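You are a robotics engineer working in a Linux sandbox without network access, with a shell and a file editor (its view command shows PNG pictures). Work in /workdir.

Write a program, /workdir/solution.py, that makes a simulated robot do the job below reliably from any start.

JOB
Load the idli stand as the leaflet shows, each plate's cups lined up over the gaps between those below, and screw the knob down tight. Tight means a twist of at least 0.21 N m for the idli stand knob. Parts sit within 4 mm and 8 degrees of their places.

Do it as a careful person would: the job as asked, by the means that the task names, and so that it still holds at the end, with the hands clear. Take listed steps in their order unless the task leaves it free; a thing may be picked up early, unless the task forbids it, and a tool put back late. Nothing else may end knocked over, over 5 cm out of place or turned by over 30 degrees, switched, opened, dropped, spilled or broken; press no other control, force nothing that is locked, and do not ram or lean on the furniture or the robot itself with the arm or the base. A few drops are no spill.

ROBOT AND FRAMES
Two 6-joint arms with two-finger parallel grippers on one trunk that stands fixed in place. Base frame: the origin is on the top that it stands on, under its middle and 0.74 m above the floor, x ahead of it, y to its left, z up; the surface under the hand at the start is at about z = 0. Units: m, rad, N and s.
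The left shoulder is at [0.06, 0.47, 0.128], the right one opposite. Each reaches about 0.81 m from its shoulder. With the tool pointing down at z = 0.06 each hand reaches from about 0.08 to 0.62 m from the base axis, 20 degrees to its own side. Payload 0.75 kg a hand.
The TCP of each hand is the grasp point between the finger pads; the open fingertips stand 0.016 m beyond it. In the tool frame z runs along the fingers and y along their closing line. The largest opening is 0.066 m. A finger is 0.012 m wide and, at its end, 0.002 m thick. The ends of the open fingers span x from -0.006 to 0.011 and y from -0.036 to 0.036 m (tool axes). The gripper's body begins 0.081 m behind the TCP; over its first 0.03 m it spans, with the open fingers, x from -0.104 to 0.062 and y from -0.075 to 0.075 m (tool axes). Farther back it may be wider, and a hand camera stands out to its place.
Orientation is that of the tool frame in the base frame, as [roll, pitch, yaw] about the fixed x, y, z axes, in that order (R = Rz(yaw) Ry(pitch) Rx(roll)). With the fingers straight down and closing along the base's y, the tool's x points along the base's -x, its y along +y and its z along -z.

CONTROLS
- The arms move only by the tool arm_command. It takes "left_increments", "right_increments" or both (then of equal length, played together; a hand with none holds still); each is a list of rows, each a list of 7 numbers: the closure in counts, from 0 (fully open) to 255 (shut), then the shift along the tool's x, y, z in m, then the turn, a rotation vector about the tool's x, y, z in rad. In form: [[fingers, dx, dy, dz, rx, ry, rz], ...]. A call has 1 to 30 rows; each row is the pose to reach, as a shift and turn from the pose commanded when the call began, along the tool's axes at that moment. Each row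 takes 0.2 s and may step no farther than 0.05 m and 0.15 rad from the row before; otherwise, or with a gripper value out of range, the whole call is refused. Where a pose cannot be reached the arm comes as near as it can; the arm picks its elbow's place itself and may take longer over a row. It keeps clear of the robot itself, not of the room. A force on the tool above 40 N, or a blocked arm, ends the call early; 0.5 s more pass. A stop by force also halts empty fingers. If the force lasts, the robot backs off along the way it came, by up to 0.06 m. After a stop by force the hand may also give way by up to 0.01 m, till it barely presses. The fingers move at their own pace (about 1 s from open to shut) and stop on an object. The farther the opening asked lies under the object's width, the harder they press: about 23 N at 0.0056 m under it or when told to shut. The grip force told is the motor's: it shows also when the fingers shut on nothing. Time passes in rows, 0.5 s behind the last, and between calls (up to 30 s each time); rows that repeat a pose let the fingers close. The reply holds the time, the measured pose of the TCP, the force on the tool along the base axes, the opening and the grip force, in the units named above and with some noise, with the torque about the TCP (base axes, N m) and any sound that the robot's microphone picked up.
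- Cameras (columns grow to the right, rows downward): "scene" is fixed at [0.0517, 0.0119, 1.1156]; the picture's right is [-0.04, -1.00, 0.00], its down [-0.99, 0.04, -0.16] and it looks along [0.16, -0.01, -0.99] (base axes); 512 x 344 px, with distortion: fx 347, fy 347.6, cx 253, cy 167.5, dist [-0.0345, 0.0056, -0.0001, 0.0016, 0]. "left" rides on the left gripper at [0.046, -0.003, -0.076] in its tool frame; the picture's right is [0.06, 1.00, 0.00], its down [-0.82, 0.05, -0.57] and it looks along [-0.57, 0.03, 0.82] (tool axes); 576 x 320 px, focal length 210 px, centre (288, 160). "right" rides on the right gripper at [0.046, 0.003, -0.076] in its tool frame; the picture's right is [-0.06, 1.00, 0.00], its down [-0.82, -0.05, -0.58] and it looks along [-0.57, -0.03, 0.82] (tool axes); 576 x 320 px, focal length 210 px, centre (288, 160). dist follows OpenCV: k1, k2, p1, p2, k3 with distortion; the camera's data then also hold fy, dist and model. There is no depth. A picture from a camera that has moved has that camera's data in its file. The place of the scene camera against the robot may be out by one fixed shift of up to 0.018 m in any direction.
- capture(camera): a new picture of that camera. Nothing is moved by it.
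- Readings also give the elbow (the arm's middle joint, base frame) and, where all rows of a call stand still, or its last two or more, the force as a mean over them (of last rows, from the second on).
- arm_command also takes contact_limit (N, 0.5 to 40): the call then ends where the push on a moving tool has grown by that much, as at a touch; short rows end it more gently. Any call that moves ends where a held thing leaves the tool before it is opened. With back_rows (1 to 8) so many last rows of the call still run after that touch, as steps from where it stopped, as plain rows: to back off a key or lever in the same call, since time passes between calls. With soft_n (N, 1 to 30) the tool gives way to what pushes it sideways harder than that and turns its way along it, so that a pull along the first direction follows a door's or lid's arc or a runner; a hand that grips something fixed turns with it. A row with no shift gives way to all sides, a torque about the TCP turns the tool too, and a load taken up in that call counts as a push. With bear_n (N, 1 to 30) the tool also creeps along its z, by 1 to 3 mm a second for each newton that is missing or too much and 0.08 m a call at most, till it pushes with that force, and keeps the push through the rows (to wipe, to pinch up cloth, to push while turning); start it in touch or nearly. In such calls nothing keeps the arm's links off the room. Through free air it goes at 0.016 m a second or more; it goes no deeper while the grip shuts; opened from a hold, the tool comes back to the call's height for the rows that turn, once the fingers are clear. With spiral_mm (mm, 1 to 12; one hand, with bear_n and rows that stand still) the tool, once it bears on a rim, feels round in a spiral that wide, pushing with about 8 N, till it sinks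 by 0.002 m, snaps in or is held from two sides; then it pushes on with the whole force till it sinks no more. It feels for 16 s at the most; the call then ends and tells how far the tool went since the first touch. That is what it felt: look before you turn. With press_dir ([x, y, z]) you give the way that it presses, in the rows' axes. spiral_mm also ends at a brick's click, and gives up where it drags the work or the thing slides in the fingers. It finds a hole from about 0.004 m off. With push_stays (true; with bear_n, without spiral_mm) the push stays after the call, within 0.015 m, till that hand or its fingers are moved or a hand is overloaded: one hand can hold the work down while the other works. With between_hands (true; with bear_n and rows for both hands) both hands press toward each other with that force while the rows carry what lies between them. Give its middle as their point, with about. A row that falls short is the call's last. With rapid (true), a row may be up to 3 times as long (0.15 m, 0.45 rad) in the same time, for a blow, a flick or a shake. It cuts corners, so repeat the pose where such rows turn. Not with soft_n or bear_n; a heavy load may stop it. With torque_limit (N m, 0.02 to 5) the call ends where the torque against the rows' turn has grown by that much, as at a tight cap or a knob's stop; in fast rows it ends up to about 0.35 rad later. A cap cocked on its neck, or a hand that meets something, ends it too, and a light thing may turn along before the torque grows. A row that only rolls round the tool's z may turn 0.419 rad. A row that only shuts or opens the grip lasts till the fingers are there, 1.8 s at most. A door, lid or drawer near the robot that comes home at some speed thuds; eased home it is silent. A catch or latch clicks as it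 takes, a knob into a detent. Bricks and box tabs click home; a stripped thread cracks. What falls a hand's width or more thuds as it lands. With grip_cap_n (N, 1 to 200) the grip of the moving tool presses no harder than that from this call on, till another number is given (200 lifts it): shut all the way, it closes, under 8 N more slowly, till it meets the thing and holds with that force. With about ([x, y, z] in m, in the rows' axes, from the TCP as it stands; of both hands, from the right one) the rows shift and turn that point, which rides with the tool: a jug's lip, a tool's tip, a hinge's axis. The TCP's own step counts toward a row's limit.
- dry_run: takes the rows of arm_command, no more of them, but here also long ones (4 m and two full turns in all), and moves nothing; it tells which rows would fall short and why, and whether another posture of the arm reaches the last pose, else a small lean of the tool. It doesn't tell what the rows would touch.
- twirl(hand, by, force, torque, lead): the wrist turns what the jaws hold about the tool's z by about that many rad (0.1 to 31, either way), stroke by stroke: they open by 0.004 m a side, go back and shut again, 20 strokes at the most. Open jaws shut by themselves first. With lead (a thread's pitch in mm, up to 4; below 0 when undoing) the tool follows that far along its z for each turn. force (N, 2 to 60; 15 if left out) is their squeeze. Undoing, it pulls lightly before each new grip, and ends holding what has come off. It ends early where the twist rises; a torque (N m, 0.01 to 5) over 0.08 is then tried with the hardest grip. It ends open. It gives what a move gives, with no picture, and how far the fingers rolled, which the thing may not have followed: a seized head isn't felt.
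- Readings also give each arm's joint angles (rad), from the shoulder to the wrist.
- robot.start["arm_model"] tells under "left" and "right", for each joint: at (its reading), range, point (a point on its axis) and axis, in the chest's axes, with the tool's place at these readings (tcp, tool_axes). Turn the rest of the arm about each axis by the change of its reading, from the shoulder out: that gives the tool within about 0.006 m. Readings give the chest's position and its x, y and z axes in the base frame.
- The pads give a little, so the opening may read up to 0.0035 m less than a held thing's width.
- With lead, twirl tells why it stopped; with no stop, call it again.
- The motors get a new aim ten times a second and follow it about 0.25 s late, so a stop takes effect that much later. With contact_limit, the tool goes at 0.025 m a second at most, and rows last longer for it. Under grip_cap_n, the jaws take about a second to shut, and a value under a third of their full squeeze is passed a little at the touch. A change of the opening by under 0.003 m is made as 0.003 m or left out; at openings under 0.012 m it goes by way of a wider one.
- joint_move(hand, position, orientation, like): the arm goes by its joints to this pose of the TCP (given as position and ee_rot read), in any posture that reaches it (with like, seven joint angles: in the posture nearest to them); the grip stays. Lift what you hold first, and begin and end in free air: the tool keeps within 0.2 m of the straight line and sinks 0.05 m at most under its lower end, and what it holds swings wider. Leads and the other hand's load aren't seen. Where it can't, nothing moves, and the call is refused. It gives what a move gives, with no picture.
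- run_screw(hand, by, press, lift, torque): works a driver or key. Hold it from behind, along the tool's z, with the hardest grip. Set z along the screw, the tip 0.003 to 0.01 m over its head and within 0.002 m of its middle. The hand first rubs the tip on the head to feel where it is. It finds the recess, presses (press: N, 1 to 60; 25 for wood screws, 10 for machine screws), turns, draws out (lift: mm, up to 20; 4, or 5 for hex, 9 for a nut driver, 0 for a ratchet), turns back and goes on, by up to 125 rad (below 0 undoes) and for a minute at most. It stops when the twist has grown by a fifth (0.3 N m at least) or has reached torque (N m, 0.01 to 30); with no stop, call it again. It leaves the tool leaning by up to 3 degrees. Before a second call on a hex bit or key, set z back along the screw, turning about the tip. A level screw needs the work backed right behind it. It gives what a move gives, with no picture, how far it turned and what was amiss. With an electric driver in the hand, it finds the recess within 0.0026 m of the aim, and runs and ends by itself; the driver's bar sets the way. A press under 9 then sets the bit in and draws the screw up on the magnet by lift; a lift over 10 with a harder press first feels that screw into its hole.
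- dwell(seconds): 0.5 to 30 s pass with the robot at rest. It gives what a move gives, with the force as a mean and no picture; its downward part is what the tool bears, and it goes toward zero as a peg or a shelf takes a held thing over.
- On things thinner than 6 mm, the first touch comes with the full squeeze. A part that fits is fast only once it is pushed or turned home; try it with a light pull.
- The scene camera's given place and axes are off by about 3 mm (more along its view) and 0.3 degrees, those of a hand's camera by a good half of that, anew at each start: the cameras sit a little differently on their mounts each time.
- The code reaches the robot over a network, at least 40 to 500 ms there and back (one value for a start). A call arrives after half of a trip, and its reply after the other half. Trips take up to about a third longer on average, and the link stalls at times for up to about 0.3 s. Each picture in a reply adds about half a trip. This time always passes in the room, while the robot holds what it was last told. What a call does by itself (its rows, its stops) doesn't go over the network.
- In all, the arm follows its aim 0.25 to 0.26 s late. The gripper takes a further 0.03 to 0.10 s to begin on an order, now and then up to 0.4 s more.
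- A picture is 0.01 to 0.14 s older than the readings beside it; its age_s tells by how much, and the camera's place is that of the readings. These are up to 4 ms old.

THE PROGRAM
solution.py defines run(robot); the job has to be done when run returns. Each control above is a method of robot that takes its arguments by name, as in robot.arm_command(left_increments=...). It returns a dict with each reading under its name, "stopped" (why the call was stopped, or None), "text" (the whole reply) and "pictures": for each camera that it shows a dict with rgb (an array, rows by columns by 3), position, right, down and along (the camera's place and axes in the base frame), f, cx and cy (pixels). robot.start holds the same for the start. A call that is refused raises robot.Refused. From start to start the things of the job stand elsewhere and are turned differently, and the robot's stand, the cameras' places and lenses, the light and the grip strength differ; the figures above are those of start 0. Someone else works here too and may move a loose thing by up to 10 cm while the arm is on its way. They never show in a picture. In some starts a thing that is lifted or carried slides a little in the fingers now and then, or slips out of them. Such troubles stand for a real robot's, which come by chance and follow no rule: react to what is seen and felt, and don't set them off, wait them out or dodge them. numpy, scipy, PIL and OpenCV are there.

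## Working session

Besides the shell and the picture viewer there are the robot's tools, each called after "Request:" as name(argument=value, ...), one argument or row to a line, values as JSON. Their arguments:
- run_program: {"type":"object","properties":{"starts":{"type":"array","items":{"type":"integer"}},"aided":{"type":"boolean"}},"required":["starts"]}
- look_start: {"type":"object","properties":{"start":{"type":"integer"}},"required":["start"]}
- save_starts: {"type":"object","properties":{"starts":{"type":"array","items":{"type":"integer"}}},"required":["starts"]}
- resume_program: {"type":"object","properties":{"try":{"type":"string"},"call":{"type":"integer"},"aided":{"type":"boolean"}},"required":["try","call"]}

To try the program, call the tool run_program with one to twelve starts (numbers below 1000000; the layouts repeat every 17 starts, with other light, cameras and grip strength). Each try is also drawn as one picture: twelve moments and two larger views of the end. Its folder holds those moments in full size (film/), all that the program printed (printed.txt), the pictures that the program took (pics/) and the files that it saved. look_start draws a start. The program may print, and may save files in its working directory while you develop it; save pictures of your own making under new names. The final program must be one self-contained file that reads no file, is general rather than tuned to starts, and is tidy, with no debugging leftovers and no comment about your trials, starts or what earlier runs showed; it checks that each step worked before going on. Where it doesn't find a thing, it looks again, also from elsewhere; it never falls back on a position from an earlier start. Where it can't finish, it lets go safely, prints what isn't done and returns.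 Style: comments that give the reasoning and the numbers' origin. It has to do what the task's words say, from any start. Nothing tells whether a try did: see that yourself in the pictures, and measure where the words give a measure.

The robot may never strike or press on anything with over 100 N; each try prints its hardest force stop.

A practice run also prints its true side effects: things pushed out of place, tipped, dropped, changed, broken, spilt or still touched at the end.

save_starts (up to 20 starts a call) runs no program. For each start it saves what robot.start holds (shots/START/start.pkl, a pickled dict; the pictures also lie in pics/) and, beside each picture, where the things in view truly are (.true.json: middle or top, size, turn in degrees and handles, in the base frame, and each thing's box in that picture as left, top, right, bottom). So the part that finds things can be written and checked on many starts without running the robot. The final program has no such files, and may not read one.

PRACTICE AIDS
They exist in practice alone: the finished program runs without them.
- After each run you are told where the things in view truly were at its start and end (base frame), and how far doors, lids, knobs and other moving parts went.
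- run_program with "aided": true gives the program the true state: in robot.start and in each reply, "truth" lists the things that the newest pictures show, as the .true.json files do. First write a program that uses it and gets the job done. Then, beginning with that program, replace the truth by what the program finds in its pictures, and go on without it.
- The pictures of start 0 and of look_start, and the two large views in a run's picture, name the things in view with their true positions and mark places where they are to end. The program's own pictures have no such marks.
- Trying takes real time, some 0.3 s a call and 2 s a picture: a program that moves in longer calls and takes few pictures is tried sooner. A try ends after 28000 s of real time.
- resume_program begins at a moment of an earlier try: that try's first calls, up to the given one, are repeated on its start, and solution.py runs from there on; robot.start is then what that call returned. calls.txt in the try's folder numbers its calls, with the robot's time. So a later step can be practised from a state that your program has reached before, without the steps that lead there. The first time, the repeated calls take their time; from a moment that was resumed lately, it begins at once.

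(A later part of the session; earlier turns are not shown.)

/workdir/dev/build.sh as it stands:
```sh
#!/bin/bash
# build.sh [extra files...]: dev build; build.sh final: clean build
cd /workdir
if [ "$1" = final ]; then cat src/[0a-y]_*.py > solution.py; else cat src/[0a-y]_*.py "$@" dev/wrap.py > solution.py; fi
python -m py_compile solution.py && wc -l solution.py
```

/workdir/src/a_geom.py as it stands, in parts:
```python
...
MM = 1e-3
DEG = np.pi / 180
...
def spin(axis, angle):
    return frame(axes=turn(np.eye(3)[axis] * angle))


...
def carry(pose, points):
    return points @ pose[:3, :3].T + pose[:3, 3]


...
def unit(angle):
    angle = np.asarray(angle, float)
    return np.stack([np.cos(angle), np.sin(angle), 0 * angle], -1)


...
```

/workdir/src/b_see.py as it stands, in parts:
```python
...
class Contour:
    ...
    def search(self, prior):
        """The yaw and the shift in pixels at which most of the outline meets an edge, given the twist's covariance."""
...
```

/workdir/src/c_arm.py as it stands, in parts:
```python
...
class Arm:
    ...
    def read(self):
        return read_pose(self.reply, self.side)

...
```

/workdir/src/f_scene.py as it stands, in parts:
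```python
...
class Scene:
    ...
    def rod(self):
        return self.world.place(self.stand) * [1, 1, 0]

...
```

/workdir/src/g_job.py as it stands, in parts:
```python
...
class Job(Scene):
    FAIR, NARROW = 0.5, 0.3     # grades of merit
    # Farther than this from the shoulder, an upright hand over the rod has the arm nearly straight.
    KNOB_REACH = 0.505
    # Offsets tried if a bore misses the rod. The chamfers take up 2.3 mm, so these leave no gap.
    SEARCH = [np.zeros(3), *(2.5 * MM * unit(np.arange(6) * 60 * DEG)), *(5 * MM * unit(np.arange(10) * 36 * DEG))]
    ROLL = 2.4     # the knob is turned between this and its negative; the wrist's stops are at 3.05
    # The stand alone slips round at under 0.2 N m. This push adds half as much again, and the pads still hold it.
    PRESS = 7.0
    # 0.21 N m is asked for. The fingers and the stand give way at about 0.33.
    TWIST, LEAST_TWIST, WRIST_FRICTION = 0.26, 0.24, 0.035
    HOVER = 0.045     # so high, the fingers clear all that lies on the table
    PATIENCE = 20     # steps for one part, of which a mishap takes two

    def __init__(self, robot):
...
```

```bash
cd /workdir; sed -n 250,570p src/g_job.py
```

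```text
    def make_room(self, thing, level):
        """For a part that no hand gets at: moves a neighbour away, or else comes closer to things than usual."""
        for other, its_level in self.turns():
            gap = self.world.apart(other, self.world.place(thing)) - RADIUS[other.kind] - RADIUS[thing.kind]
            if other is not thing and gap < 0.022 and self.move_aside(other, its_level, 0):
                return
        if not self.move_aside(thing, level, 0, margin=0.0):
            raise Mishap(f"the {thing.kind} cannot be reached")

    def examine(self, thing):
        """Looks from close by, and from two sides, how a part lies that may have toppled."""
        world, views, headings, thing.tilt = self.world, [], None, 0.0
        for _ in range(2):
            raised = shifted(world.foot(thing), UP * self.HOVER)
            way = self.best_way(thing, raised, self.room(len(self.stack)), [LEAN], headings)
            if way.merit > 0:
                self.hover(thing, way)
                views.append(self.look(way.arm)[0])
                way.arm.rise()
            headings = way.heading + np.array([-120, -105, -90, -75, 75, 90, 105, 120]) * DEG
        score, thing.tilt, foot = posture(world, views, thing.kind, world.place(thing))
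        world.put(thing, [*foot[:2, 3], 0, yaw_of(foot)], [2 * MM, 2 * MM, 0.1 * MM, 0.07 * (0 < thing.tilt < np.pi)])
        thing.doubtful = False
        if score < -3:     # a half hidden spacer scores 2 or more, the bare table under -10
            world.things.remove(thing)

    def shift_stand(self, spot):
        way = self.best_way(self.stand, frame(self.rod), self.room())
        arm = way.arm
        self.take(self.stand, way)
        arm.step(shifted(arm.tool, UP * 8 * MM))
        self.lower(arm, upright(spot, yaw_of(arm.part)))
        self.stand_moved(arm.part[:3, 3] - self.rod)
        self.let_go(arm)
        self.inspect(arm, self.marker)

    def inspect(self, arm, thing):
        """From a hand that is over the stand: looks, backs off and looks again. The thing must show."""
        seen = self.look(arm)[1]
        arm.rise()
        arm.move(drawn_back(arm.tool, 0.08))
        if thing not in seen + self.look(arm)[1]:
            raise Mishap(f"the {thing.kind} is not seen on the stand")

    def sink(self, arm, poses, slack=1.5 * MM):
        """Goes down through the poses, unless it stalls more than `slack` over one. Tells whether it got there."""
        for pose in poses:
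            left = [np.inf] * 3
            while left[-1] > slack:
                if left[-1] > left[-3] - 0.5 * MM:     # two steps have gained nothing
                    return False
                arm.step(pose)
                left.append((arm.tool - pose)[2, 3])
        return True

    def on_rod(self, arm):
        """A function that gives the tool pose for the held part at a height on the rod, turned as it is to end."""
        merit, seat = self.best_seat(arm, len(self.stack), inverse(arm.tool) @ arm.part)
        if merit <= 0:
            raise Mishap(f"the {arm.held.kind} has slid too far in the fingers")
        return lambda height: arm.holding(frame(self.rod + UP * height, seat[:3, :3]))

    def thread(self, arm):
        """Brings the held part's bore onto the rod. Returns `on_rod`'s function, with the offset that did it."""
        kind, centred, aside = arm.held.kind, self.on_rod(arm), self.SEARCH[0]
        over = HEIGHT["stand"] - HUB_FROM * (kind == "plate")     # where the bore meets the rod's tip

        def at(height):
            return shifted(centred(height), aside)

        arm.move(drawn_back(aloft(at(over + 16 * MM)), 0.11), polar=True)
        self.check_grip(arm)
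        self.watch_stand(arm)
        arm.move(aloft(at(over + 16 * MM)))
        arm.step(at(over + 14 * MM))
        for aside in self.SEARCH:
            self.check_grip(arm)
            arm.step(at(over + 9 * MM))
            arm.step(at(over + 5 * MM))
            self.check_grip(arm)
            arm.settle(at(over + 3 * MM), along=1.5 * MM)
            depths = (0, 2 * MM, COUNTERBORE - MM) if kind == "knob" else (0, 3 * MM, 7 * MM)
            if self.sink(arm, [at(over - depth) for depth in depths]):
                arm.held.mounted = True
                return at
            arm.move(at(over + 12 * MM))
        raise Mishap(f"the {kind} did not find the rod")

    def seat(self, arm, at):
        """Guides a threaded part down to its seat and leaves it there."""
        thing, level = arm.held, len(self.stack)
        # At the lowest seat the hand's housing would meet the rod's tip, so that spacer drops the last bit.
        housing = carry(at(SEATS[level]), HOUSING)
        end = SEATS[level] + max(HEIGHT["stand"] - housing[:, 2].min(), 0.5 * MM)
        for _ in range(4):
            heights = np.arange(arm.part[2, 3] - 8 * MM, end + 7 * MM, -14 * MM)
            self.sink(arm, (at(height) for height in (*heights, end + 4 * MM)), 3 * MM)
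            # If the hand was stopped, the part may have slid in the fingers and be down already.
            self.check_grip(arm)
            if arm.part[2, 3] < end + 7 * MM:
                break
        else:
            raise Mishap(f"the {thing.kind} did not go down the rod")
        self.sink(arm, [at(end + 2 * MM), at(end)])     # what is left of that, it slides by itself
        self.stacked(thing, yaw_of(arm.part))
        self.let_go(arm)
        self.inspect(arm, thing)
        self.checked = len(self.stack)

    def stacked(self, thing, yaw):
        height = HEIGHT["stand"] - COUNTERBORE if thing.kind == "knob" else SEATS[len(self.stack)]
        self.world.loosen([self.stand] + self.stack, [1.5 * MM, 1.5 * MM, 0, 0.01])
        self.world.put(thing, [*self.rod[:2], height, yaw], [0.4 * MM, 0.4 * MM, 0.7 * MM, 0.04], self.stand)
        self.stack.append(thing)
        thing.mounted = True
        self.cover()

    def cover(self):
        """Notes how far up the top part hides the things below it."""
        *below, top = [self.stand] + self.stack
        top.covered = 0.0
        for thing in below:
            thing.covered = self.world.place(top)[2] + HEIGHT[top.kind]

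    def check_top(self):
        """After a mishap at the rod: looks whether the last part is on it. If not, it has to be found again."""
        thing = self.stack[-1]
        way = self.best_way(thing, self.world.pose(thing), self.room())
        self.hover(thing, way)
        if not self.shows(way.arm, thing):
            self.stack.pop()
            self.cover()
            self.surveyed = False
        self.checked = len(self.stack)
        way.arm.rise()

    def turn_plate(self):
        """Lifts the top plate just off its seat and puts it back with its cups over the gaps."""
        plate = self.stack.pop()
        way = self.best_way(plate, self.world.pose(plate), self.room(without=[plate]), level=len(self.stack))
        self.stack.append(plate)
        self.take(plate, way)
        self.stack.pop()
        way.arm.step(shifted(way.arm.tool, UP * 5 * MM))
        self.seat(way.arm, self.on_rod(way.arm))

    def sight_rod(self, arm):
        """Looks at the stand from the posture in which the hand will come with a plate that hides it."""
        self.hand_over(arm)
        heading = np.arctan2(*(self.rod - arm.chain.shoulder)[1::-1])
        arm.move(drawn_back(aloft(grasp("spacer", self.rod, heading, LEAN)), 0.08), polar=True)
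        self.confirm(arm, self.marker)

    # ---- the knob
    def follow_stand(self, arm):
        """Turning the knob walks the stand by a millimetre or two. Returns the angle that it has turned clockwise."""
        yaw = self.world.yaw(self.marker)
        self.world.loosen([self.stand] + self.stack, [2 * MM, 2 * MM, 0, 0.05])
        self.world.loosen(self.stack[-1:], [0, 0, 0.5 * MM, 0])
        self.confirm(arm, self.marker)
        return yaw - self.world.yaw(self.marker)

    def stroke(self, arm):
        """Turns the gripped knob as far as the wrist goes or till it resists, and lets go. Returns the twist felt."""
        twists = [0.0, 0.0]
        arm.press(self.PRESS)
        while arm.rolled < self.ROLL - 0.05 and np.mean(twists[-2:]) < self.TWIST:
            # Once the knob bears on the collar, its twist grows by 0.04 N m in a tenth of a radian.
            self.bearing |= min(twists[-2:]) > 0.11
            bearing = self.bearing or twists[-1] > 0.08
            arm.roll(min(0.1 if bearing else 0.4, self.ROLL - arm.rolled))
            twists.append(arm.twist - self.WRIST_FRICTION)
            # More turning is no use once the stand goes round too or the knob works out of the fingers.
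            if not arm.fits(self.stack[-1]) or bearing and self.follow_stand(arm) > 2.5 * DEG:
                break
        arm.press(-self.PRESS)
        arm.fingers(GRIP_WIDTH["knob"] + 1.3 * PLAY)
        self.follow_stand(arm)
        return np.convolve(twists, [0.5, 0.5]).max()     # two readings together, for their noise of 0.02 N m

    def screw_down(self, arm):
        """With the fingers shut on the knob: runs it down stroke by stroke, and tightens it."""
        knob, world, home = self.stack[-1], self.world, self.rod
        for _ in range(16):     # it takes 8 strokes: the pitch is 1.25 mm
            twist = self.stroke(arm)
            seated = world.place(knob)[2] < SEATS[-1] + 2.5 * MM
            if twist > self.LEAST_TWIST:
                break
            # Back by whole eighths of a turn, at which the knob's flats meet the pads again.
            arm.roll(-np.pi / 4 * int((arm.rolled + self.ROLL) / (np.pi / 4)), 0.4)
            self.confirm(arm, knob)
            # A grip that is off centre walks the stand, so it is put off centre toward where the stand was.
            spot = self.rod + np.clip(0.3 * (home - self.rod), -1.2 * MM, 1.2 * MM)
            tool = grasp("knob", spot + UP * world.place(knob)[2], heading_of(arm.tool), 0.0)
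            # The last step goes down, so that the joints' friction takes nothing from the push.
            arm.step(shifted(tool, UP * 3 * MM))
            arm.settle(tool, along=1.5 * MM, tries=4)
            arm.fingers(0.0)
            if not arm.fits(knob):
                raise Mishap("the fingers did not close on the knob")
        else:
            raise Mishap("the knob did not get tight")
        if not seated:
            raise Mishap("the knob binds above the collar")
        self.tight = True
        arm.fingers(Arm.FULL_OPENING)
        arm.rise()

    # ---- the whole
    def advance(self):
        """Does the next thing that needs doing."""
        level, world = len(self.stack), self.world
        if not self.surveyed or any(thing.misses > 2 for thing in self.loose() + [self.marker]):
            return self.survey()
        if self.checked < level:
            return self.check_top()
        if level == len(ORDER):
            way = self.best_way(self.stack[-1], world.pose(self.stack[-1]), self.room(), [0.0])
            self.close_on(self.stack[-1], way)
            return self.screw_down(way.arm)
        if level > 2 and ORDER[level - 1] == "plate":
            # Half the 8 degrees allowed: the rest is for the measurement and the tightening.
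            if abs(wrap(world.yaw(self.stack[-1]) - self.gap_yaw(level - 1), QUARTER)) > 4 * DEG:
                return self.turn_plate()
        if level < 9 and self.knob_reach(self.rod) > self.KNOB_REACH + 0.012:
            spot = self.spot_for_stand()
            if np.linalg.norm(spot - self.rod) > 8 * MM:
                return self.shift_stand(spot)
        for thing, its_level in self.turns():
            if thing.doubtful:
                return self.examine(thing)
            if thing.tilt:
                if self.stand_up(thing, its_level):
                    return
            elif thing.kind != "plate":
                merit = self.way_to_seat(thing, its_level).merit
                # A little under fair, or else a part that was just put on a fair spot might be moved again.
                if merit < self.FAIR - 0.1 and self.move_aside(thing, its_level, max(merit + 0.2, 0)):
                    return
        parts = self.loose(ORDER[level])
        if not parts:
            raise Mishap(f"no {ORDER[level]} was found")
        options = [(self.way_to_seat(thing, level), thing) for thing in parts if not thing.tilt]
        options = [(way, thing) for way, thing in options if way.merit > 0]
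        if not options:
            return self.make_room(parts[0], level)
        way, thing = max(options, key=lambda option: min(option[0].merit, self.NARROW))
        arm = way.arm
        if thing.kind == "plate":
            self.sight_rod(arm)
        self.take(thing, way)
        self.lift(arm)
        at = self.thread(arm)
        if thing.kind == "knob":
            self.stacked(thing, 0.0)
            arm.held = None
            return self.screw_down(arm)
        self.seat(arm, at)

    def recover(self):
        """Empties the hands without harm and gets them clear, so that everything can be looked for again."""
        self.surveyed = False
        for arm in self.arms:
            thing = arm.held
            if thing and thing.mounted:
                self.stacked(thing, yaw_of(arm.part))
            elif thing and thing is not self.stand and arm.fits(thing):
                arm.rise()
                level = ORDER.index(thing.kind, len(self.stack))
                foot = self.free_spot(thing, level, arm, inverse(arm.tool) @ arm.part, thing.tilt)
                self.set_down(arm, self.world.foot(thing) if foot is None else foot)
            arm.held = None
            arm.fingers(max(arm.opening, min(arm.width + PLAY, Arm.FULL_OPENING)))
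            arm.rise()

    def work(self):
        """Goes on step by step. After a mishap it clears the hands and looks for everything again."""
        steps, shaken = Counter(), False
        while not self.tight and steps[len(self.stack)] < self.PATIENCE:
            steps[len(self.stack)] += 1
            try:
                if shaken:
                    self.recover()
                    shaken = False
                self.advance()
            except Mishap as mishap:
                print(f"Trying again: {mishap}.")
                shaken = True

    def withdraw(self):
        """Leaves the hands empty and clear of the things."""
        for _ in range(3):
            try:
                self.recover()
                return self.hand_over()
            except Mishap as mishap:
                print(f"While withdrawing: {mishap}.")
        print("Not done: the hands could not be brought to rest.")

    def report(self):
        if self.tight:
            print("The stand is loaded and the knob is tight.")
        else:
            left = Counter(ORDER[self.checked:])
            missing = "".join(f"{count} {kind}{'s' * (count > 1)} not on the stand; " for kind, count in left.items())
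            print(f"Not done: {missing}the knob is not screwed tight.")


def run(robot):
    job = Job(robot)
    job.work()
    job.withdraw()
    job.report()
```

```bash
cd /workdir; cat dev/t10.py | head -70; cat dev/stat.py; cat dev/sum.sh
```

```text
import sys,glob,re,numpy as np
np.set_printoptions(precision=1,suppress=True)
for f in sorted(glob.glob('/workdir/runs/03[34]*/trace.txt')):
    L=open(f).read().split('\n'); on=False
    for i,l in enumerate(L):
        m=re.search(r'TAKE \d+ (\w+) (\w+)',l)
        if m: side,kind=m[1],m[2]
        if 'THREAD' in l: on=True; lv=l.split()[-1]; seq=[]; ng=0; i0=i
        elif on and ('SEAT' in l or 'SCREW' in l):
            on=False
            if ng>5:
                def pos(s):
                    m=re.search(r'<\w+ \[(.*?), (.*?)\] z([\d.]+)',s); return np.array([float(m[1]),float(m[2]),float(m[3])])*1e3
                first=next(j for j in range(i0+6,i) if ' move ' in L[j] and ' step ' in L[j-1] )
                a,b=pos(L[first-1]),pos(L[i-1]); mv=re.search(r'q \[(.*?)\]',L[first])[1].split(); bearing=float(mv[0])
                d=(a-b)[:2]; u=np.array([np.cos(bearing),np.sin(bearing)])
                print(f.split('/')[-2][4:],'L'+lv,side[0],'x%d'%((ng-1)//2),'first-true',d,'radial %.1f tang %.1f'%(d@u,d@[-u[1],u[0]]),'z %.0f'%a[2],'miss',re.search(r'miss \[(.*?)\]',L[first-1])[1],'q',' '.join(mv[1:]),L[i0].split()[0])
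        elif on and ' grip ' in l: ng+=1
import sys,glob,re
for f in sorted(glob.glob(f'/workdir/runs/{sys.argv[1]}*/trace.txt')):
    L=open(f).read().split('\n'); att=[]; on=False; mis=[]; last=''
    for l in L:
        if 'THREAD' in l: on=True; att.append([l.split()[-1],0])
        elif 'SEAT' in l or 'SCREW' in l or 'MISHAP' in l: on=False
        elif on and ' grip ' in l: att[-1][1]+=1
        if 'TAKE' in l or 'THREAD' in l or 'SEAT' in l or 'SCREW' in l or 'SET_DOWN' in l: last=' '.join(l.split()[2:6])
        if 'MISHAP' in l: mis.append(l.split()[0][1:]+':'+last[:22]+'>'+l.split('MISHAP')[1][1:34])
    tw=[float(l.split()[4]) for l in L if 'STROKE' in l]
    print(f.split('/')[-2],'retries',' '.join(f'L{a}x{(n-1)//2}' for a,n in att if n>3),'| moves',sum('SET_DOWN' in l for l in L),sum('SHIFT_STAND' in l for l in L),'| strokes',len(tw),tw[-2:],mis)
#!/bin/bash
# summary of runs with this prefix
for d in /workdir/runs/$1*; do echo "== $(basename $d)"; grep -h "MISHAP\|SHIFT_STAND\|SET_DOWN\|SURVEY\|REFUSED\|Error\|END\|TEXT" $d/trace.txt | cut -c1-${2:-150}; grep -h STROKE $d/trace.txt | awk '{printf "%s ", $5} END{print $0}'; done
```

```bash
cd /workdir; cat dev/wrap.py; python dev/stat.py 034 | cut -c1-220
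```

```text
# ======================================================================== development wrapper
import pickle, time, traceback, os
np.set_printoptions(precision=2, suppress=True, linewidth=220)
KIND={'idli stand':'stand','plate spacer':'spacer','filled idli plate':'plate','locking collar':'collar','idli stand knob':'knob'}
LOG=open('trace.txt','w'); REC=[]; ST={'n':0,'pic':0,'t':0,'truth':[],'mis':[]}
def L(*a): print(f"[{ST['n']} {ST['t']:.0f}]",*a,file=LOG,flush=True)
class Proxy:
    def __init__(s,r): s.r=r; s.start=r.start; s.Refused=r.Refused; REC.append(('start',{},r.start))
    def __getattr__(s,name):
        def call(**kw):
            ST['n']+=1
            try: out=getattr(s.r,name)(**kw)
            except s.r.Refused as e:
                L('REFUSED',name,e); REC.append((name,kw,str(e))); raise
            ST['t']=out.get('time',ST['t'])
            if out.get('truth'): ST['truth']=out['truth']
            o=dict(out)
            if o.get('pictures'): o['pictures']={c:{**p,'rgb':cv2.imencode('.png',p['rgb'])[1]} for c,p in o['pictures'].items()}
            REC.append((name,kw,o))
            extra=[l for l in out.get('text','').split('\n') if not l.startswith(('left','right','chest','time','stops so far'))]
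            if name!='capture' and any(extra): L('TEXT',name,extra)
            return out
        return call
def hook(cls,name,after=None,before=None):
    f=getattr(cls,name)
    def g(*a,**k):
        if before: before(*a,**k)
        r=f(*a,**k)
        if after: after(r,*a,**k)
        return r
    setattr(cls,name,g)
def F(arm): return np.array(arm.reply[arm.side+'_contact_force'])
def TR(kind,near=None):
    T=[t for t in ST['truth'] if KIND.get(t['name'])==kind]
    if not T: return ''
    t=min(T,key=lambda t:np.linalg.norm(np.array(t['centre'])-near)) if near is not None else T[0]
    return f"<{kind} {t['centre'][:2]} z{t['foot_top_z'][0]} y{t['yaw']} t{t['tilt']}>"
def HT(arm): return TR(arm.held.kind,arm.part[:3,3]+UP*HEIGHT[arm.held.kind]/2) if arm.held else ''
def _step(r,arm,tool): t=arm.tool; L('  step',arm.side[0],'z %.1f'%(tool[2,3]*1e3),'miss',(t-tool)[:3,3]*1e3,turn_vector(t[:3,:3]@tool[:3,:3].T)/DEG,'F',F(arm),'w %.1f'%(arm.width*1e3),HT(arm))
hook(Arm,'step',_step)
hook(Arm,'move',lambda r,arm,*t,**k: L(' move',arm.side[0],t[-1][:3,3]*1e3,'miss',(arm.tool-t[-1])[:3,3]*1e3,'q',arm.chain.joints(arm.read),HT(arm)))
hook(Arm,'fingers',lambda r,arm,o: L(' fingers',arm.side[0],'%.3f'%o,'w %.1f'%(arm.width*1e3),'f',arm.reply[arm.side+'_finger_force']))
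def _roll(ok,arm,angle,*a,**k):
    r=arm.reply; s=arm.side; rod=ST['job'].rod
    T=sorted([t for t in ST['truth'] if np.hypot(t['centre'][0]-rod[0],t['centre'][1]-rod[1])<.03 and t['name']!='plate spacer'],key=lambda t:t['foot_top_z'][0])
    L(' roll %.2f'%angle,ok,(arm.tool[:3,3]*1e3).round(1),F(arm),'T',r[s+'_ft_torque'][2],'w',r[s+'_width'],'q5',r[s+'_joint angles'][-1],'aim %.3f'%arm.chain.joints(arm.aim)[5],' | '.join(f"{KIND[t['name']][:2]} {t['centre'][:2] if t['name']=='idli stand' else t['foot_top_z'][0]} y{t['yaw']:.0f}"+(f" t{t['tilt']}" if t['tilt'] else '') for t in T))
hook(Arm,'roll',_roll)
def overlay(view,rgb,cs,label,sc=1.5):
    im=cv2.resize(rgb[:,:,::-1],None,fx=sc,fy=sc,interpolation=cv2.INTER_CUBIC)
    for c,col in cs:
        if len(c.rows):
            for u in c.lay(np.zeros(6))[0]: cv2.circle(im,tuple(int(x) for x in np.round(((u+.5)*sc-.5)*8)),5,col,-1,cv2.LINE_AA,3)
    im=np.ascontiguousarray(im[::-1,::-1]); cv2.putText(im,label,(5,18),0,.6,(0,255,255),2); return im
_vi=View.__init__
def _view(s,picture,*a,**k): _vi(s,picture,*a,**k); s.rgb=picture['rgb']; s.n=ST['n']; ST['view']=s
View.__init__=_view
os.makedirs('ov',exist_ok=True)
_obs=World.observe
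def obs(W,view,things):
    job=ST['job']; t0=W.true(view.side,view.read,view.load)[0]; P0=[W.place(t) for t in things]
    seen,miss=_obs(W,view,things)
    if not hasattr(view,'ov'):
        t1=W.true(view.side,view.read,view.load)[0]; cam=W.camera(view)
        def nm(t):
            c=Contour(view,t,inverse(cam)@W.pose(t))
            if len(c.rows): align([c],np.eye(6)*1e-12)
            d=np.linalg.norm(W.place(t)-P0[things.index(t)])*1e3
            return t.kind[:2]+'*'*t.mounted+'%.0f'%(c.support*100)+('(%.1f)'%d if d>0.7 else '')
        L(' look' if W is job.world else ' watch',view.side[0],'dtool',(t1-t0)[:3,3]*1e3,'seen',' '.join(map(nm,seen)),'missed',' '.join(map(nm,miss)))
        view.ov=[(Contour(view,t,inverse(cam)@W.pose(t)),(0,255,0) if t in seen else (0,0,255)) for t in seen+miss]
        cv2.imwrite(f'ov/{view.n:04d}.jpg',overlay(view,view.rgb,view.ov,f'{view.n} {view.side} L{len(job.stack)}'))
    return seen,miss
World.observe=obs
_cg=Job.check_grip
def cg(job,arm,*a,**k):
    g0=arm.grip; n0=ST['n']
    try: return _cg(job,arm,*a,**k)
    finally:
        if arm.held and ST['n']>n0:
            view=ST['view']; c=Contour(view,arm.held,arm.grip); d=inverse(g0)@arm.grip
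            align([c],np.eye(6)*1e-12); inh=inverse(arm.tool)@arm.camera@arm.grip
            L(' grip',arm.held.kind,'d',d[:3,3]*1e3,turn_vector(d[:3,:3])/DEG,'support %.2f n %d'%(c.support,len(c.rows)),'in tool',inh[:3,3]*1e3,'axis',inh[:3,2],'w %.1f'%(arm.width*1e3),'tilt %.1f'%(np.arccos(min(arm.part[2,2],1))/DEG),HT(arm))
            cv2.imwrite(f'ov/{view.n:04d}.jpg',overlay(view,view.rgb,getattr(view,'ov',[])+[(c,(255,0,255))],f'{view.n} {arm.side} L{len(job.stack)} grip'))
Job.check_grip=cg
def state(job):
    W=job.world
    L('STATE',' | '.join(f"{t.kind}{'*'*(t in job.stack)} {(W.place(t)*1e3).round(1)} {W.yaw(t)/DEG%(360 if t.tilt else 90):.1f}"+(f' T{t.tilt/DEG:.0f}' if t.tilt else '')+'?'*bool(t.doubtful) for t in W.things))
    if ST['truth']: L('TRUTH',' | '.join(f"{KIND[t['name']]} {t['centre'][:2]} {t['foot_top_z'][0]} y{t['yaw']%90} t{t['tilt']}" for t in ST['truth'] if t['name'] in KIND))
def save(job,tag):
    rs=[a.robot for a in job.arms]
    for a in job.arms: a.robot=None; a.reply={k:v for k,v in a.reply.items() if k!='pictures'}
    pickle.dump(({k:v for k,v in job.__dict__.items() if k not in('world','arms','parked','stand','stack')},
        {k:v for k,v in job.world.__dict__.items() if k not in('chains','things')},{s:c.__dict__ for s,c in job.world.chains.items()},[t.__dict__ for t in job.world.things],
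        [{**{k:v for k,v in a.__dict__.items() if k not in('world','chain','held')},'held':job.world.things.index(a.held) if a.held else None} for a in job.arms],
        [job.arms.index(a) for a in job.parked],job.world.things.index(job.stand) if job.stand else None,[job.world.things.index(t) for t in job.stack]),open(f'state_{ST["n"]:04d}_{tag}.pkl','wb'))
    for a,r in zip(job.arms,rs): a.robot=r
def restore(robot,blob):
    J,Wd,C,T,A,P,S,K=pickle.loads(blob)
    def mk(cls,d): o=cls.__new__(cls); o.__dict__.update(d); return o
    W=mk(World,Wd); W.chains={s:mk(Chain,d) for s,d in C.items()}; W.things=[mk(Thing,{**Thing(d['kind'],0).__dict__,**d}) for d in T]
    job=mk(Job,J); job.world=W; job.arms=[mk(Arm,{**d,'robot':robot,'world':W,'chain':W.chains[d['side']],'held':None if d['held'] is None else W.things[d['held']]}) for d in A]
    job.parked=[job.arms[k] for k in P]; job.stand=None if S is None else W.things[S]; job.stack=[W.things[k] for k in K]; ST['job']=job
    return job
hook(Scene,'__init__',None,lambda job,r: ST.update(job=job))
for n in ('survey','seat','shift_stand','set_down'): hook(Job,n,lambda r,job,*a,**k: state(job),lambda job,*a,n=n,**k: L(n.upper(),len(job.stack),*([a[0]*1e3] if n=='shift_stand' else [a[1][:3,3]*1e3,'yaw %.0f tilt %.0f'%(yaw_of(a[1])/DEG,a[0].held.tilt/DEG)] if n=='set_down' else [])))
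hook(Job,'thread',None,lambda job,*a: L('THREAD',len(job.stack)))
hook(Job,'screw_down',lambda r,job,*a,**k: state(job),lambda job,*a: (L('SCREW'),save(job,'screw')))
hook(Job,'advance',None,lambda job,*a: save(job,'advance') if len(job.stack) in(9,) or not job.surveyed and job.stand else None)
hook(Job,'close_on',None,lambda job,thing,way,*a,**k: L('TAKE',len(job.stack),way.arm.side,thing.kind,job.world.place(thing)*1e3,'heading %.0f lean %.0f merit %.2f'%(wrap(way.heading)/DEG,way.lean/DEG,way.merit)))
hook(Job,'stroke',lambda r,job,arm,*a: L('STROKE twist %.3f knob'%r,job.world.place(job.stack[-1])*1e3,'yaw %.1f'%(job.world.yaw(job.marker)/DEG)))
hook(Job,'examine',lambda r,job,t: L('EXAMINED',t.kind,job.world.place(t)*1e3,'tilt %.0f yaw %.0f'%(t.tilt/DEG,job.world.yaw(t)/DEG),'kept' if t in job.world.things else 'REMOVED',TR(t.kind,job.world.place(t))),lambda job,t: (L('EXAMINE',t.kind,job.world.place(t)*1e3),save(job,'examine')))
for n in ('stand_up','move_aside','make_room'): hook(Job,n,lambda r,job,t,*a,n=n,**k: L(n.upper(),'done',r,TR(t.kind,job.world.place(t)),'cpu %.0f'%time.process_time()),lambda job,t,*a,n=n,**k: (L(n.upper(),t.kind,job.world.place(t)*1e3,'tilt %.0f'%(t.tilt/DEG),'cpu %.0f'%time.process_time()),save(job,n) if n=='stand_up' else None))
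_post=posture
def posture(*a):
    r=_post(*a); L('POSTURE score %.1f tilt %.0f views %d'%(r[0],r[1]/DEG,len(a[1]))); return r
hook(Job,'recover',None,lambda job: (L('RECOVER'),state(job),save(job,'recover')))
hook(Mishap,'__init__',lambda r,s,*a: (L('MISHAP',*a),ST['mis'].append(f"{ST['n']}:{a[0][:60]}")))
_run=globals().get('run') or (lambda robot: Job(robot).work())
def run(robot):
    t0=time.time()
    try: _run(Proxy(robot))
    except SystemExit: pass
    except Exception: L(traceback.format_exc()); print(traceback.format_exc()[-300:])
    L('END real %.0f cpu %.0f'%(time.time()-t0,time.process_time())); pickle.dump(REC,open('rec.pkl','wb'))
    print('calls',ST['n'],'t',ST['t'],'level',len(ST['job'].stack),'tight',ST['job'].tight)
034_start100 retries L9x2 | moves 2 1 | strokes 9 [0.063, 0.3] []
034_start101 retries L6x2 L9x2 | moves 1 1 | strokes 9 [0.067, 0.265] ['248:TAKE 3 right plate>the right arm stopped: stopped in']
034_start103 retries L4x4 L7x4 L8x5 | moves 1 3 | strokes 9 [0.077, 0.275] ['31:TAKE 0 right stand>the stand is not where it was see']
034_start104 retries L5x5 L8x6 | moves 1 1 | strokes 9 [0.062, 0.325] ['146:TAKE 1 left plate>the plate is not where it was see']
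034_start105 retries  | moves 0 0 | strokes 9 [0.063, 0.287] []
034_start106 retries L9x2 | moves 0 0 | strokes 9 [0.109, 0.319] ['389:TAKE 7 right plate>the plate is not where it was see']
034_start107 retries L7x6 L8x7 | moves 2 0 | strokes 9 [0.054, 0.29] []
034_start109 retries L4x5 | moves 2 1 | strokes 10 [0.071, 0.273] ['171:TAKE 1 right plate>the plate is not where it was see']
034_start110 retries L6x5 L7x5 | moves 1 0 | strokes 9 [0.027, 0.282] ['585:TAKE 9 right knob>the knob is not where it was seen']
034_start97 retries L8x6 | moves 1 0 | strokes 9 [0.055, 0.32] []
034_start98 retries L2x4 L7x4 | moves 0 1 | strokes 10 [0.187, 0.288] []
034_start99 retries L8x6 | moves 0 0 | strokes 9 [0.065, 0.286] ['420:TAKE 8 left collar>the collar is not where it was se']
```

```bash
cd /workdir; sed -i "s#runs/03\[34\]\*#runs/0[23][346]*#" dev/t10.py; python dev/t10.py | awk '{print $1,$2,$3,$4,$(NF-17),$(NF-16),$(NF-15),$(NF-14),$(NF-13)}' | head -0; python dev/t10.py | sed -E 's/first-true \[[^]]*\] //; s/ q .*//' | sort -k2,2 | cut -c1-90
```

```text
start3 L0 l x7 radial 0.3 tang -2.2 z 162 miss  1.09 -1.94  4.7 
start35 L0 l x5 radial 1.7 tang 1.5 z 161 miss  0.37 -1.23  2.3 
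start88 L0 l x4 radial 1.8 tang -0.8 z 160 miss -1.31 -0.6   1.7 
start94 L0 l x4 radial 0.7 tang -0.7 z 161 miss -0.43 -0.18  2.51
start34 L1 r x5 radial 2.7 tang -0.9 z 146 miss 0.02 0.68 1.94
start39 L1 r x5 radial 1.3 tang -0.4 z 148 miss  0.31 -0.32  1.52
start90 L1 r x5 radial 2.7 tang -0.8 z 147 miss -0.67  0.21  2.67
start91 L1 r x3 radial 4.1 tang -2.8 z 149 miss 0.7  1.3  2.09
start10 L2 l x4 radial 3.1 tang -0.7 z 160 miss -0.33 -1.65  1.68
start87 L2 r x5 radial 0.5 tang -0.9 z 160 miss 0.12 0.16 1.77
start88 L2 l x5 radial 1.6 tang 1.6 z 161 miss -0.44 -0.76  1.57
start91 L2 l x3 radial 2.2 tang 0.0 z 161 miss  0.59 -0.59  1.53
start98 L2 l x4 radial 4.0 tang 1.3 z 162 miss  1.25 -1.41  4.12
start37 L3 r x5 radial 2.9 tang 0.9 z 149 miss -0.38  2.01  3.32
start6 L3 l x4 radial 1.8 tang -0.9 z 145 miss -0.4  -1.    1.66
start93 L3 l x4 radial 2.2 tang -0.2 z 149 miss -0.01  0.15  2.81
start103 L4 l x4 radial 2.7 tang 1.0 z 161 miss -0.63 -0.99  2.87
start109 L4 r x5 radial 1.9 tang -1.3 z 161 miss  0.76 -0.08  1.61
start11 L4 r x5 radial 1.9 tang -1.2 z 160 miss 0.39 0.2  1.93
start10 L5 r x5 radial 1.3 tang -0.5 z 148 miss 0.22 0.31 1.53
start104 L5 l x5 radial 2.9 tang 2.9 z 149 miss  1.73 -1.55  4.55
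start11 L5 r x5 radial 1.1 tang -1.7 z 145 miss 0.3  0.87 1.72
start28 L5 r x5 radial 0.4 tang -0.9 z 146 miss -0.54  0.38  2.03
start36 L5 r x5 radial 0.6 tang -0.8 z 148 miss 0.62 0.75 1.51
start94 L5 l x4 radial 5.0 tang -0.1 z 148 miss  0.51 -1.79  3.29
start110 L6 r x5 radial 1.2 tang -1.6 z 160 miss  0.08 -0.53  1.64
start14 L6 r x5 radial 0.9 tang -1.8 z 161 miss 0.06 0.41 1.66
start18 L6 l x3 radial -0.9 tang 0.4 z 160 miss  0.94 -0.13  2.1 
start3 L6 r x6 radial 2.2 tang 0.0 z 160 miss 0.62 0.07 3.96
start4 L6 l x4 radial 2.2 tang -0.3 z 160 miss -0.42 -1.22  2.  
start103 L7 l x4 radial 3.6 tang 2.7 z 148 miss  1.06 -1.3   4.02
start107 L7 r x6 radial 1.3 tang -0.6 z 148 miss -0.11  0.15  2.3 
start110 L7 r x5 radial 3.6 tang 0.2 z 137 miss 0.23 0.98 2.47
start15 L7 r x5 radial 1.6 tang -1.6 z 149 miss  0.42 -0.4   1.79
start3 L7 r x6 radial 2.2 tang 0.1 z 149 miss  0.25 -0.29  1.62
start39 L7 r x6 radial 1.6 tang -1.6 z 148 miss -0.07  0.39  1.7 
start8 L7 r x5 radial 0.9 tang -1.8 z 137 miss 0.89 0.06 4.51
start90 L7 r x5 radial 1.6 tang -1.6 z 148 miss -0.9   0.11  3.02
start93 L7 l x4 radial 2.6 tang 1.1 z 148 miss -0.02 -0.2   1.6 
start98 L7 l x4 radial 1.8 tang -0.9 z 148 miss -1.07 -0.99  2.68
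start103 L8 l x5 radial 1.8 tang 3.6 z 162 miss  1.73 -1.28  2.66
start104 L8 l x6 radial 0.0 tang 0.0 z 160 miss -0.71 -1.21  1.55
start107 L8 l x7 radial -2.2 tang -0.2 z 161 miss  0.83 -1.23  2.48
start14 L8 l x6 radial -1.1 tang 2.0 z 161 miss  0.09 -0.77  2.6 
start35 L8 l x6 radial -1.0 tang 2.7 z 162 miss  0.54 -0.53  3.37
start87 L8 l x7 radial -1.4 tang -0.4 z 161 miss  0.03 -0.73  2.95
start97 L8 l x6 radial -2.7 tang 1.3 z 162 miss -0.65  0.56  2.66
start99 L8 l x6 radial -1.0 tang 2.0 z 160 miss -1.01 -0.77  2.34
start90 L9 l x6 radial -2.4 tang 2.1 z 162 miss -0.34  0.15  2.8 
```

```bash
cd /workdir; grep -n -A22 "THREAD 4" runs/034_start103/trace.txt | cut -c1-210 | head -40
```

```text
465:[394 740] THREAD 4
466-[395 745]  move l [270.93  52.65 225.  ] miss [-0.35  0.83 -1.25] q [-1.15  0.21  1.49  0.11  0.87 -0.1 ] <spacer [0.269, 0.052] z0.204 y-170.0 t0>
467-[396 745]  look l dtool [-0.03 -0.01 -0.  ] seen pl*91 missed 
468-[396 745]  grip spacer d [-0.17 -0.49 -0.35] [ 0.19 -0.19 -0.  ] support 0.91 n 47 in tool [ 7.93 -1.23 18.47] axis [-0.53 -0.   -0.85] w 16.8 tilt 0.1 <spacer [0.269, 0.051] z0.204 y-170.0 t0>
469-[397 745]  watch r dtool [-0.02  0.02 -0.02] seen pl*81(1.1) missed 
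470-[398 749]  move l [326.04 -41.89 225.  ] miss [-2.64 -0.4  -2.63] q [-1.14  0.59  0.95  0.09  1.01 -0.07] <spacer [0.321, -0.045] z0.202 y-170.0 t0>
471-[399 750]   step l z 195.8 miss [-2.16 -1.82 -1.98] [-0.12  0.05 -0.2 ] F [ 1.  -4.1  5.9] w 16.8 <spacer [0.322, -0.046] z0.174 y-170.0 t0>
472-[400 750]  look l dtool [ 0.02 -0.01  0.04] seen st92 pl*89 missed 
473-[400 750]  grip spacer d [0.39 0.64 0.3 ] [ 0.47 -0.31 -0.  ] support 0.94 n 47 in tool [ 8.42 -1.21 17.83] axis [-0.54 -0.   -0.84] w 16.8 tilt 0.5 <spacer [0.322, -0.046] z0.174 y-170.0 t0>
474-[401 752]   step l z 190.5 miss [-1.67 -1.21 -3.95] [ 0.29  0.24 -0.13] F [  9.7 -19.8   3.1] w 16.8 <spacer [0.322, -0.046] z0.166 y-170.0 t1>
475-[402 754]   step l z 186.5 miss [-0.14 -0.49 -0.97] [0.21 0.14 0.04] F [  7.6 -19.9   4. ] w 16.8 <spacer [0.324, -0.045] z0.165 y-170.0 t1>
476-[403 754]  look l dtool [ 0.01 -0.    0.01] seen st89 pl*87 missed 
477-[403 754]  grip spacer d [0.12 0.25 0.14] [ 0.13 -0.1  -0.  ] support 0.94 n 48 in tool [ 8.58 -1.23 17.58] axis [-0.54 -0.   -0.84] w 16.8 tilt 0.4 <spacer [0.324, -0.045] z0.165 y-170.0 t1>
478-[404 756]   step l z 184.4 miss [-0.01 -0.2  -1.43] [ 0.08  0.11 -0.06] F [  9.8 -19.8   3.8] w 16.8 <spacer [0.324, -0.045] z0.163 y-170.0 t1>
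479-[405 757]   step l z 181.4 miss [-0.48  0.21  0.06] [ 0.08  0.11 -0.04] F [  9.2 -20.3   4.1] w 16.8 <spacer [0.324, -0.045] z0.161 y-170.0 t1>
480-[406 759]   step l z 178.4 miss [-0.39  0.12  3.05] [-0.28 -0.08 -0.12] F [  7.4 -17.2   5. ] w 16.8 <spacer [0.324, -0.045] z0.161 y-170.0 t1>
481-[407 760]   step l z 178.4 miss [-0.56 -0.78  2.95] [-0.49 -0.04 -0.09] F [-2.8  1.9  8.2] w 16.8 <spacer [0.324, -0.046] z0.161 y-170.0 t2>
482-[408 762]   step l z 178.4 miss [-0.63 -0.99  2.87] [-0.64 -0.01 -0.15] F [-3.3 -0.3 11.4] w 16.8 <spacer [0.324, -0.046] z0.161 y-170.0 t1>
483-[409 763]  move l [326.28 -42.37 193.41] miss [-0.69 -0.04 -3.29] q [-1.13  0.59  1.06  0.09  0.9  -0.08] <spacer [0.323, -0.045] z0.17 y-171.0 t1>
484-[410 763]  look l dtool [0.02 0.   0.02] seen st83 pl*87 missed 
485-[410 763]  grip spacer d [-0.03 -0.14 -0.06] [-0.02 -0.21 -0.  ] support 0.87 n 47 in tool [ 8.5  -1.19 17.71] axis [-0.55 -0.01 -0.84] w 16.8 tilt 0.5 <spacer [0.323, -0.045] z0.17 y-171.0 t1>
486-[411 765]   step l z 190.5 miss [-2.51 -1.13 -1.11] [0.2  0.34 0.04] F [-7.2 12.7 -1.9] w 16.8 <spacer [0.324, -0.046] z0.169 y-171.0 t1>
487-[412 767]   step l z 186.5 miss [-0.24 -1.38 -1.75] [-0.26  0.09  0.12] F [ 1.8 -4.4  5.6] w 16.8 <spacer [0.326, -0.046] z0.164 y-171.0 t1>
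```

```bash
cd /workdir; cat > dev/t11.py <<'E'
import sys,glob,re,numpy as np
from collections import defaultdict
np.set_printoptions(precision=1,suppress=True)
R=defaultdict(list)
def pos(s):
    m=re.search(r'<\w+ \[(.*?), (.*?)\] z([\d.]+)',s); return np.array([float(m[1]),float(m[2]),float(m[3])])*1e3
for f in sorted(sum((glob.glob(f'/workdir/runs/{p}*/trace.txt') for p in sys.argv[1:]),[])):
    L=open(f).read().split('\n'); on=False; rod=None
    for i,l in enumerate(L):
        m=re.search(r'TAKE \d+ (\w+) (\w+)',l)
        if m: side,kind=m[1],m[2]
        if 'TRUTH' in l:
            m=re.search(r'stand \[(.*?), (.*?)\]',l)
            if m: rod=np.array([float(m[1]),float(m[2])])*1e3
        if 'THREAD' in l: on=True; ng=0; i0=i
        elif 'MISHAP' in l: on=False
        elif on and ('SEAT' in l or 'SCREW' in l):
            on=False
            g=[j for j in range(i0,i) if ' grip ' in L[j]]
            try:
                a=pos(L[g[2]+1]); b=pos(L[i-1])
            except Exception: continue
            bearing=float(re.search(r'q \[(.*?)\]',L[i0+1])[1].split()[0]); u=np.array([np.cos(bearing),np.sin(bearing)])
            if np.linalg.norm(rod-b[:2])>4: continue
            d=a[:2]-rod
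            R[kind,side].append((d@u,d@[-u[1],u[0]],ng>3,ng>5))
        elif on and ' grip ' in l: ng+=1
for k,v in sorted(R.items()):
    v=np.array(v); print(k,len(v),'mean',v[:,:2].mean(0).round(2),'sd',v[:,:2].std(0).round(2),'retry',v[:,2].sum(),v[:,3].sum(),'failing mean',v[v[:,2]>0,:2].mean(0) if v[:,2].any() else '')
E
python dev/t11.py 026 033 034
```

```text
('collar', 'left') 19 mean [-2.   0.1] sd [1.3 2. ] retry 10.0 7.0 failing mean [-2.5  0.6]
('collar', 'right') 13 mean [-0.5 -0.3] sd [1.  0.9] retry 0.0 0.0 failing mean 
('knob', 'left') 12 mean [-1.4 -0.2] sd [1.4 2.4] retry 4.0 1.0 failing mean [-2.3 -2. ]
('knob', 'right') 20 mean [-0.1  0.3] sd [1.1 1.1] retry 3.0 0.0 failing mean [-0.4  0.1]
('plate', 'left') 66 mean [-0.2  0.2] sd [1.2 1.6] retry 9.0 6.0 failing mean [1.2 0.7]
('plate', 'right') 65 mean [ 0.5 -0.2] sd [1. 1.] retry 11.0 11.0 failing mean [ 1.4 -0.4]
('spacer', 'left') 56 mean [-0.6 -0.1] sd [1.4 1.6] retry 16.0 7.0 failing mean [-0.5 -0.4]
('spacer', 'right') 75 mean [0.2 0. ] sd [1.  0.9] retry 4.0 3.0 failing mean [1.3 0.3]
```

```bash
cd /workdir; cp -r src dev/src_034; python - <<'E'
p='src/g_job.py'; s=open(p).read()
a='''    # Offsets tried if a bore misses the rod. The chamfers take up 2.3 mm, so these leave no gap.
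    SEARCH = [np.zeros(3), *(2.5 * MM * unit(np.arange(6) * 60 * DEG)), *(5 * MM * unit(np.arange(10) * 36 * DEG))]
'''
b='''    # Offsets tried if a bore misses the rod. The chamfers take up 2.3 mm, so these leave no gap. Their x is toward
    # the shoulder, which comes first: a soft arm that bears on the rod's tip gives way outward.
    SEARCH = [np.zeros(3), *(2.5 * MM * unit(np.array([0, 60, -60, 180, 120, -120]) * DEG)),
              *(5 * MM * unit(np.arange(10) * 36 * DEG))]
'''
assert a in s; s=s.replace(a,b)
a='''        for aside in self.SEARCH:
'''
b='''        for aside in carry(spin(2, np.arctan2(*(arm.chain.shoulder - self.rod)[1::-1])), np.array(self.SEARCH)):
'''
assert a in s; s=s.replace(a,b)
s=s.replace('''    SEARCH = [np.zeros(3), *(2.5 * MM * unit(np.array([0, 60, -60, 180, 120, -120]) * DEG)),
              *(5 * MM * unit(np.arange(10) * 36 * DEG))]
''','''    SEARCH = np.vstack([np.zeros(3), 2.5 * MM * unit(np.array([0, 60, -60, 180, 120, -120]) * DEG),
                        5 * MM * unit(np.arange(10) * 36 * DEG)])
''')
s=s.replace('''        for aside in carry(spin(2, np.arctan2(*(arm.chain.shoulder - self.rod)[1::-1])), np.array(self.SEARCH)):
''','''        for aside in carry(spin(2, np.arctan2(*(arm.chain.shoulder - self.rod)[1::-1])), self.SEARCH):
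''')
open(p,'w').write(s)
E
diff dev/src_034/g_job.py src/g_job.py; dev/build.sh; awk 'length>120' src/*.py | wc -l
```

```text
8,9c8,11
<     # Offsets tried if a bore misses the rod. The chamfers take up 2.3 mm, so these leave no gap.
<     SEARCH = [np.zeros(3), *(2.5 * MM * unit(np.arange(6) * 60 * DEG)), *(5 * MM * unit(np.arange(10) * 36 * DEG))]
---
>     # Offsets tried if a bore misses the rod. The chamfers take up 2.3 mm, so these leave no gap. Their x is toward
>     # the shoulder, which comes first: a soft arm that bears on the rod's tip gives way outward.
>     SEARCH = np.vstack([np.zeros(3), 2.5 * MM * unit(np.array([0, 60, -60, 180, 120, -120]) * DEG),
>                         5 * MM * unit(np.arange(10) * 36 * DEG)])
325c327
<         for aside in self.SEARCH:
---
>         for aside in carry(spin(2, np.arctan2(*(arm.chain.shoulder - self.rod)[1::-1])), self.SEARCH):
1883 solution.py
0
```

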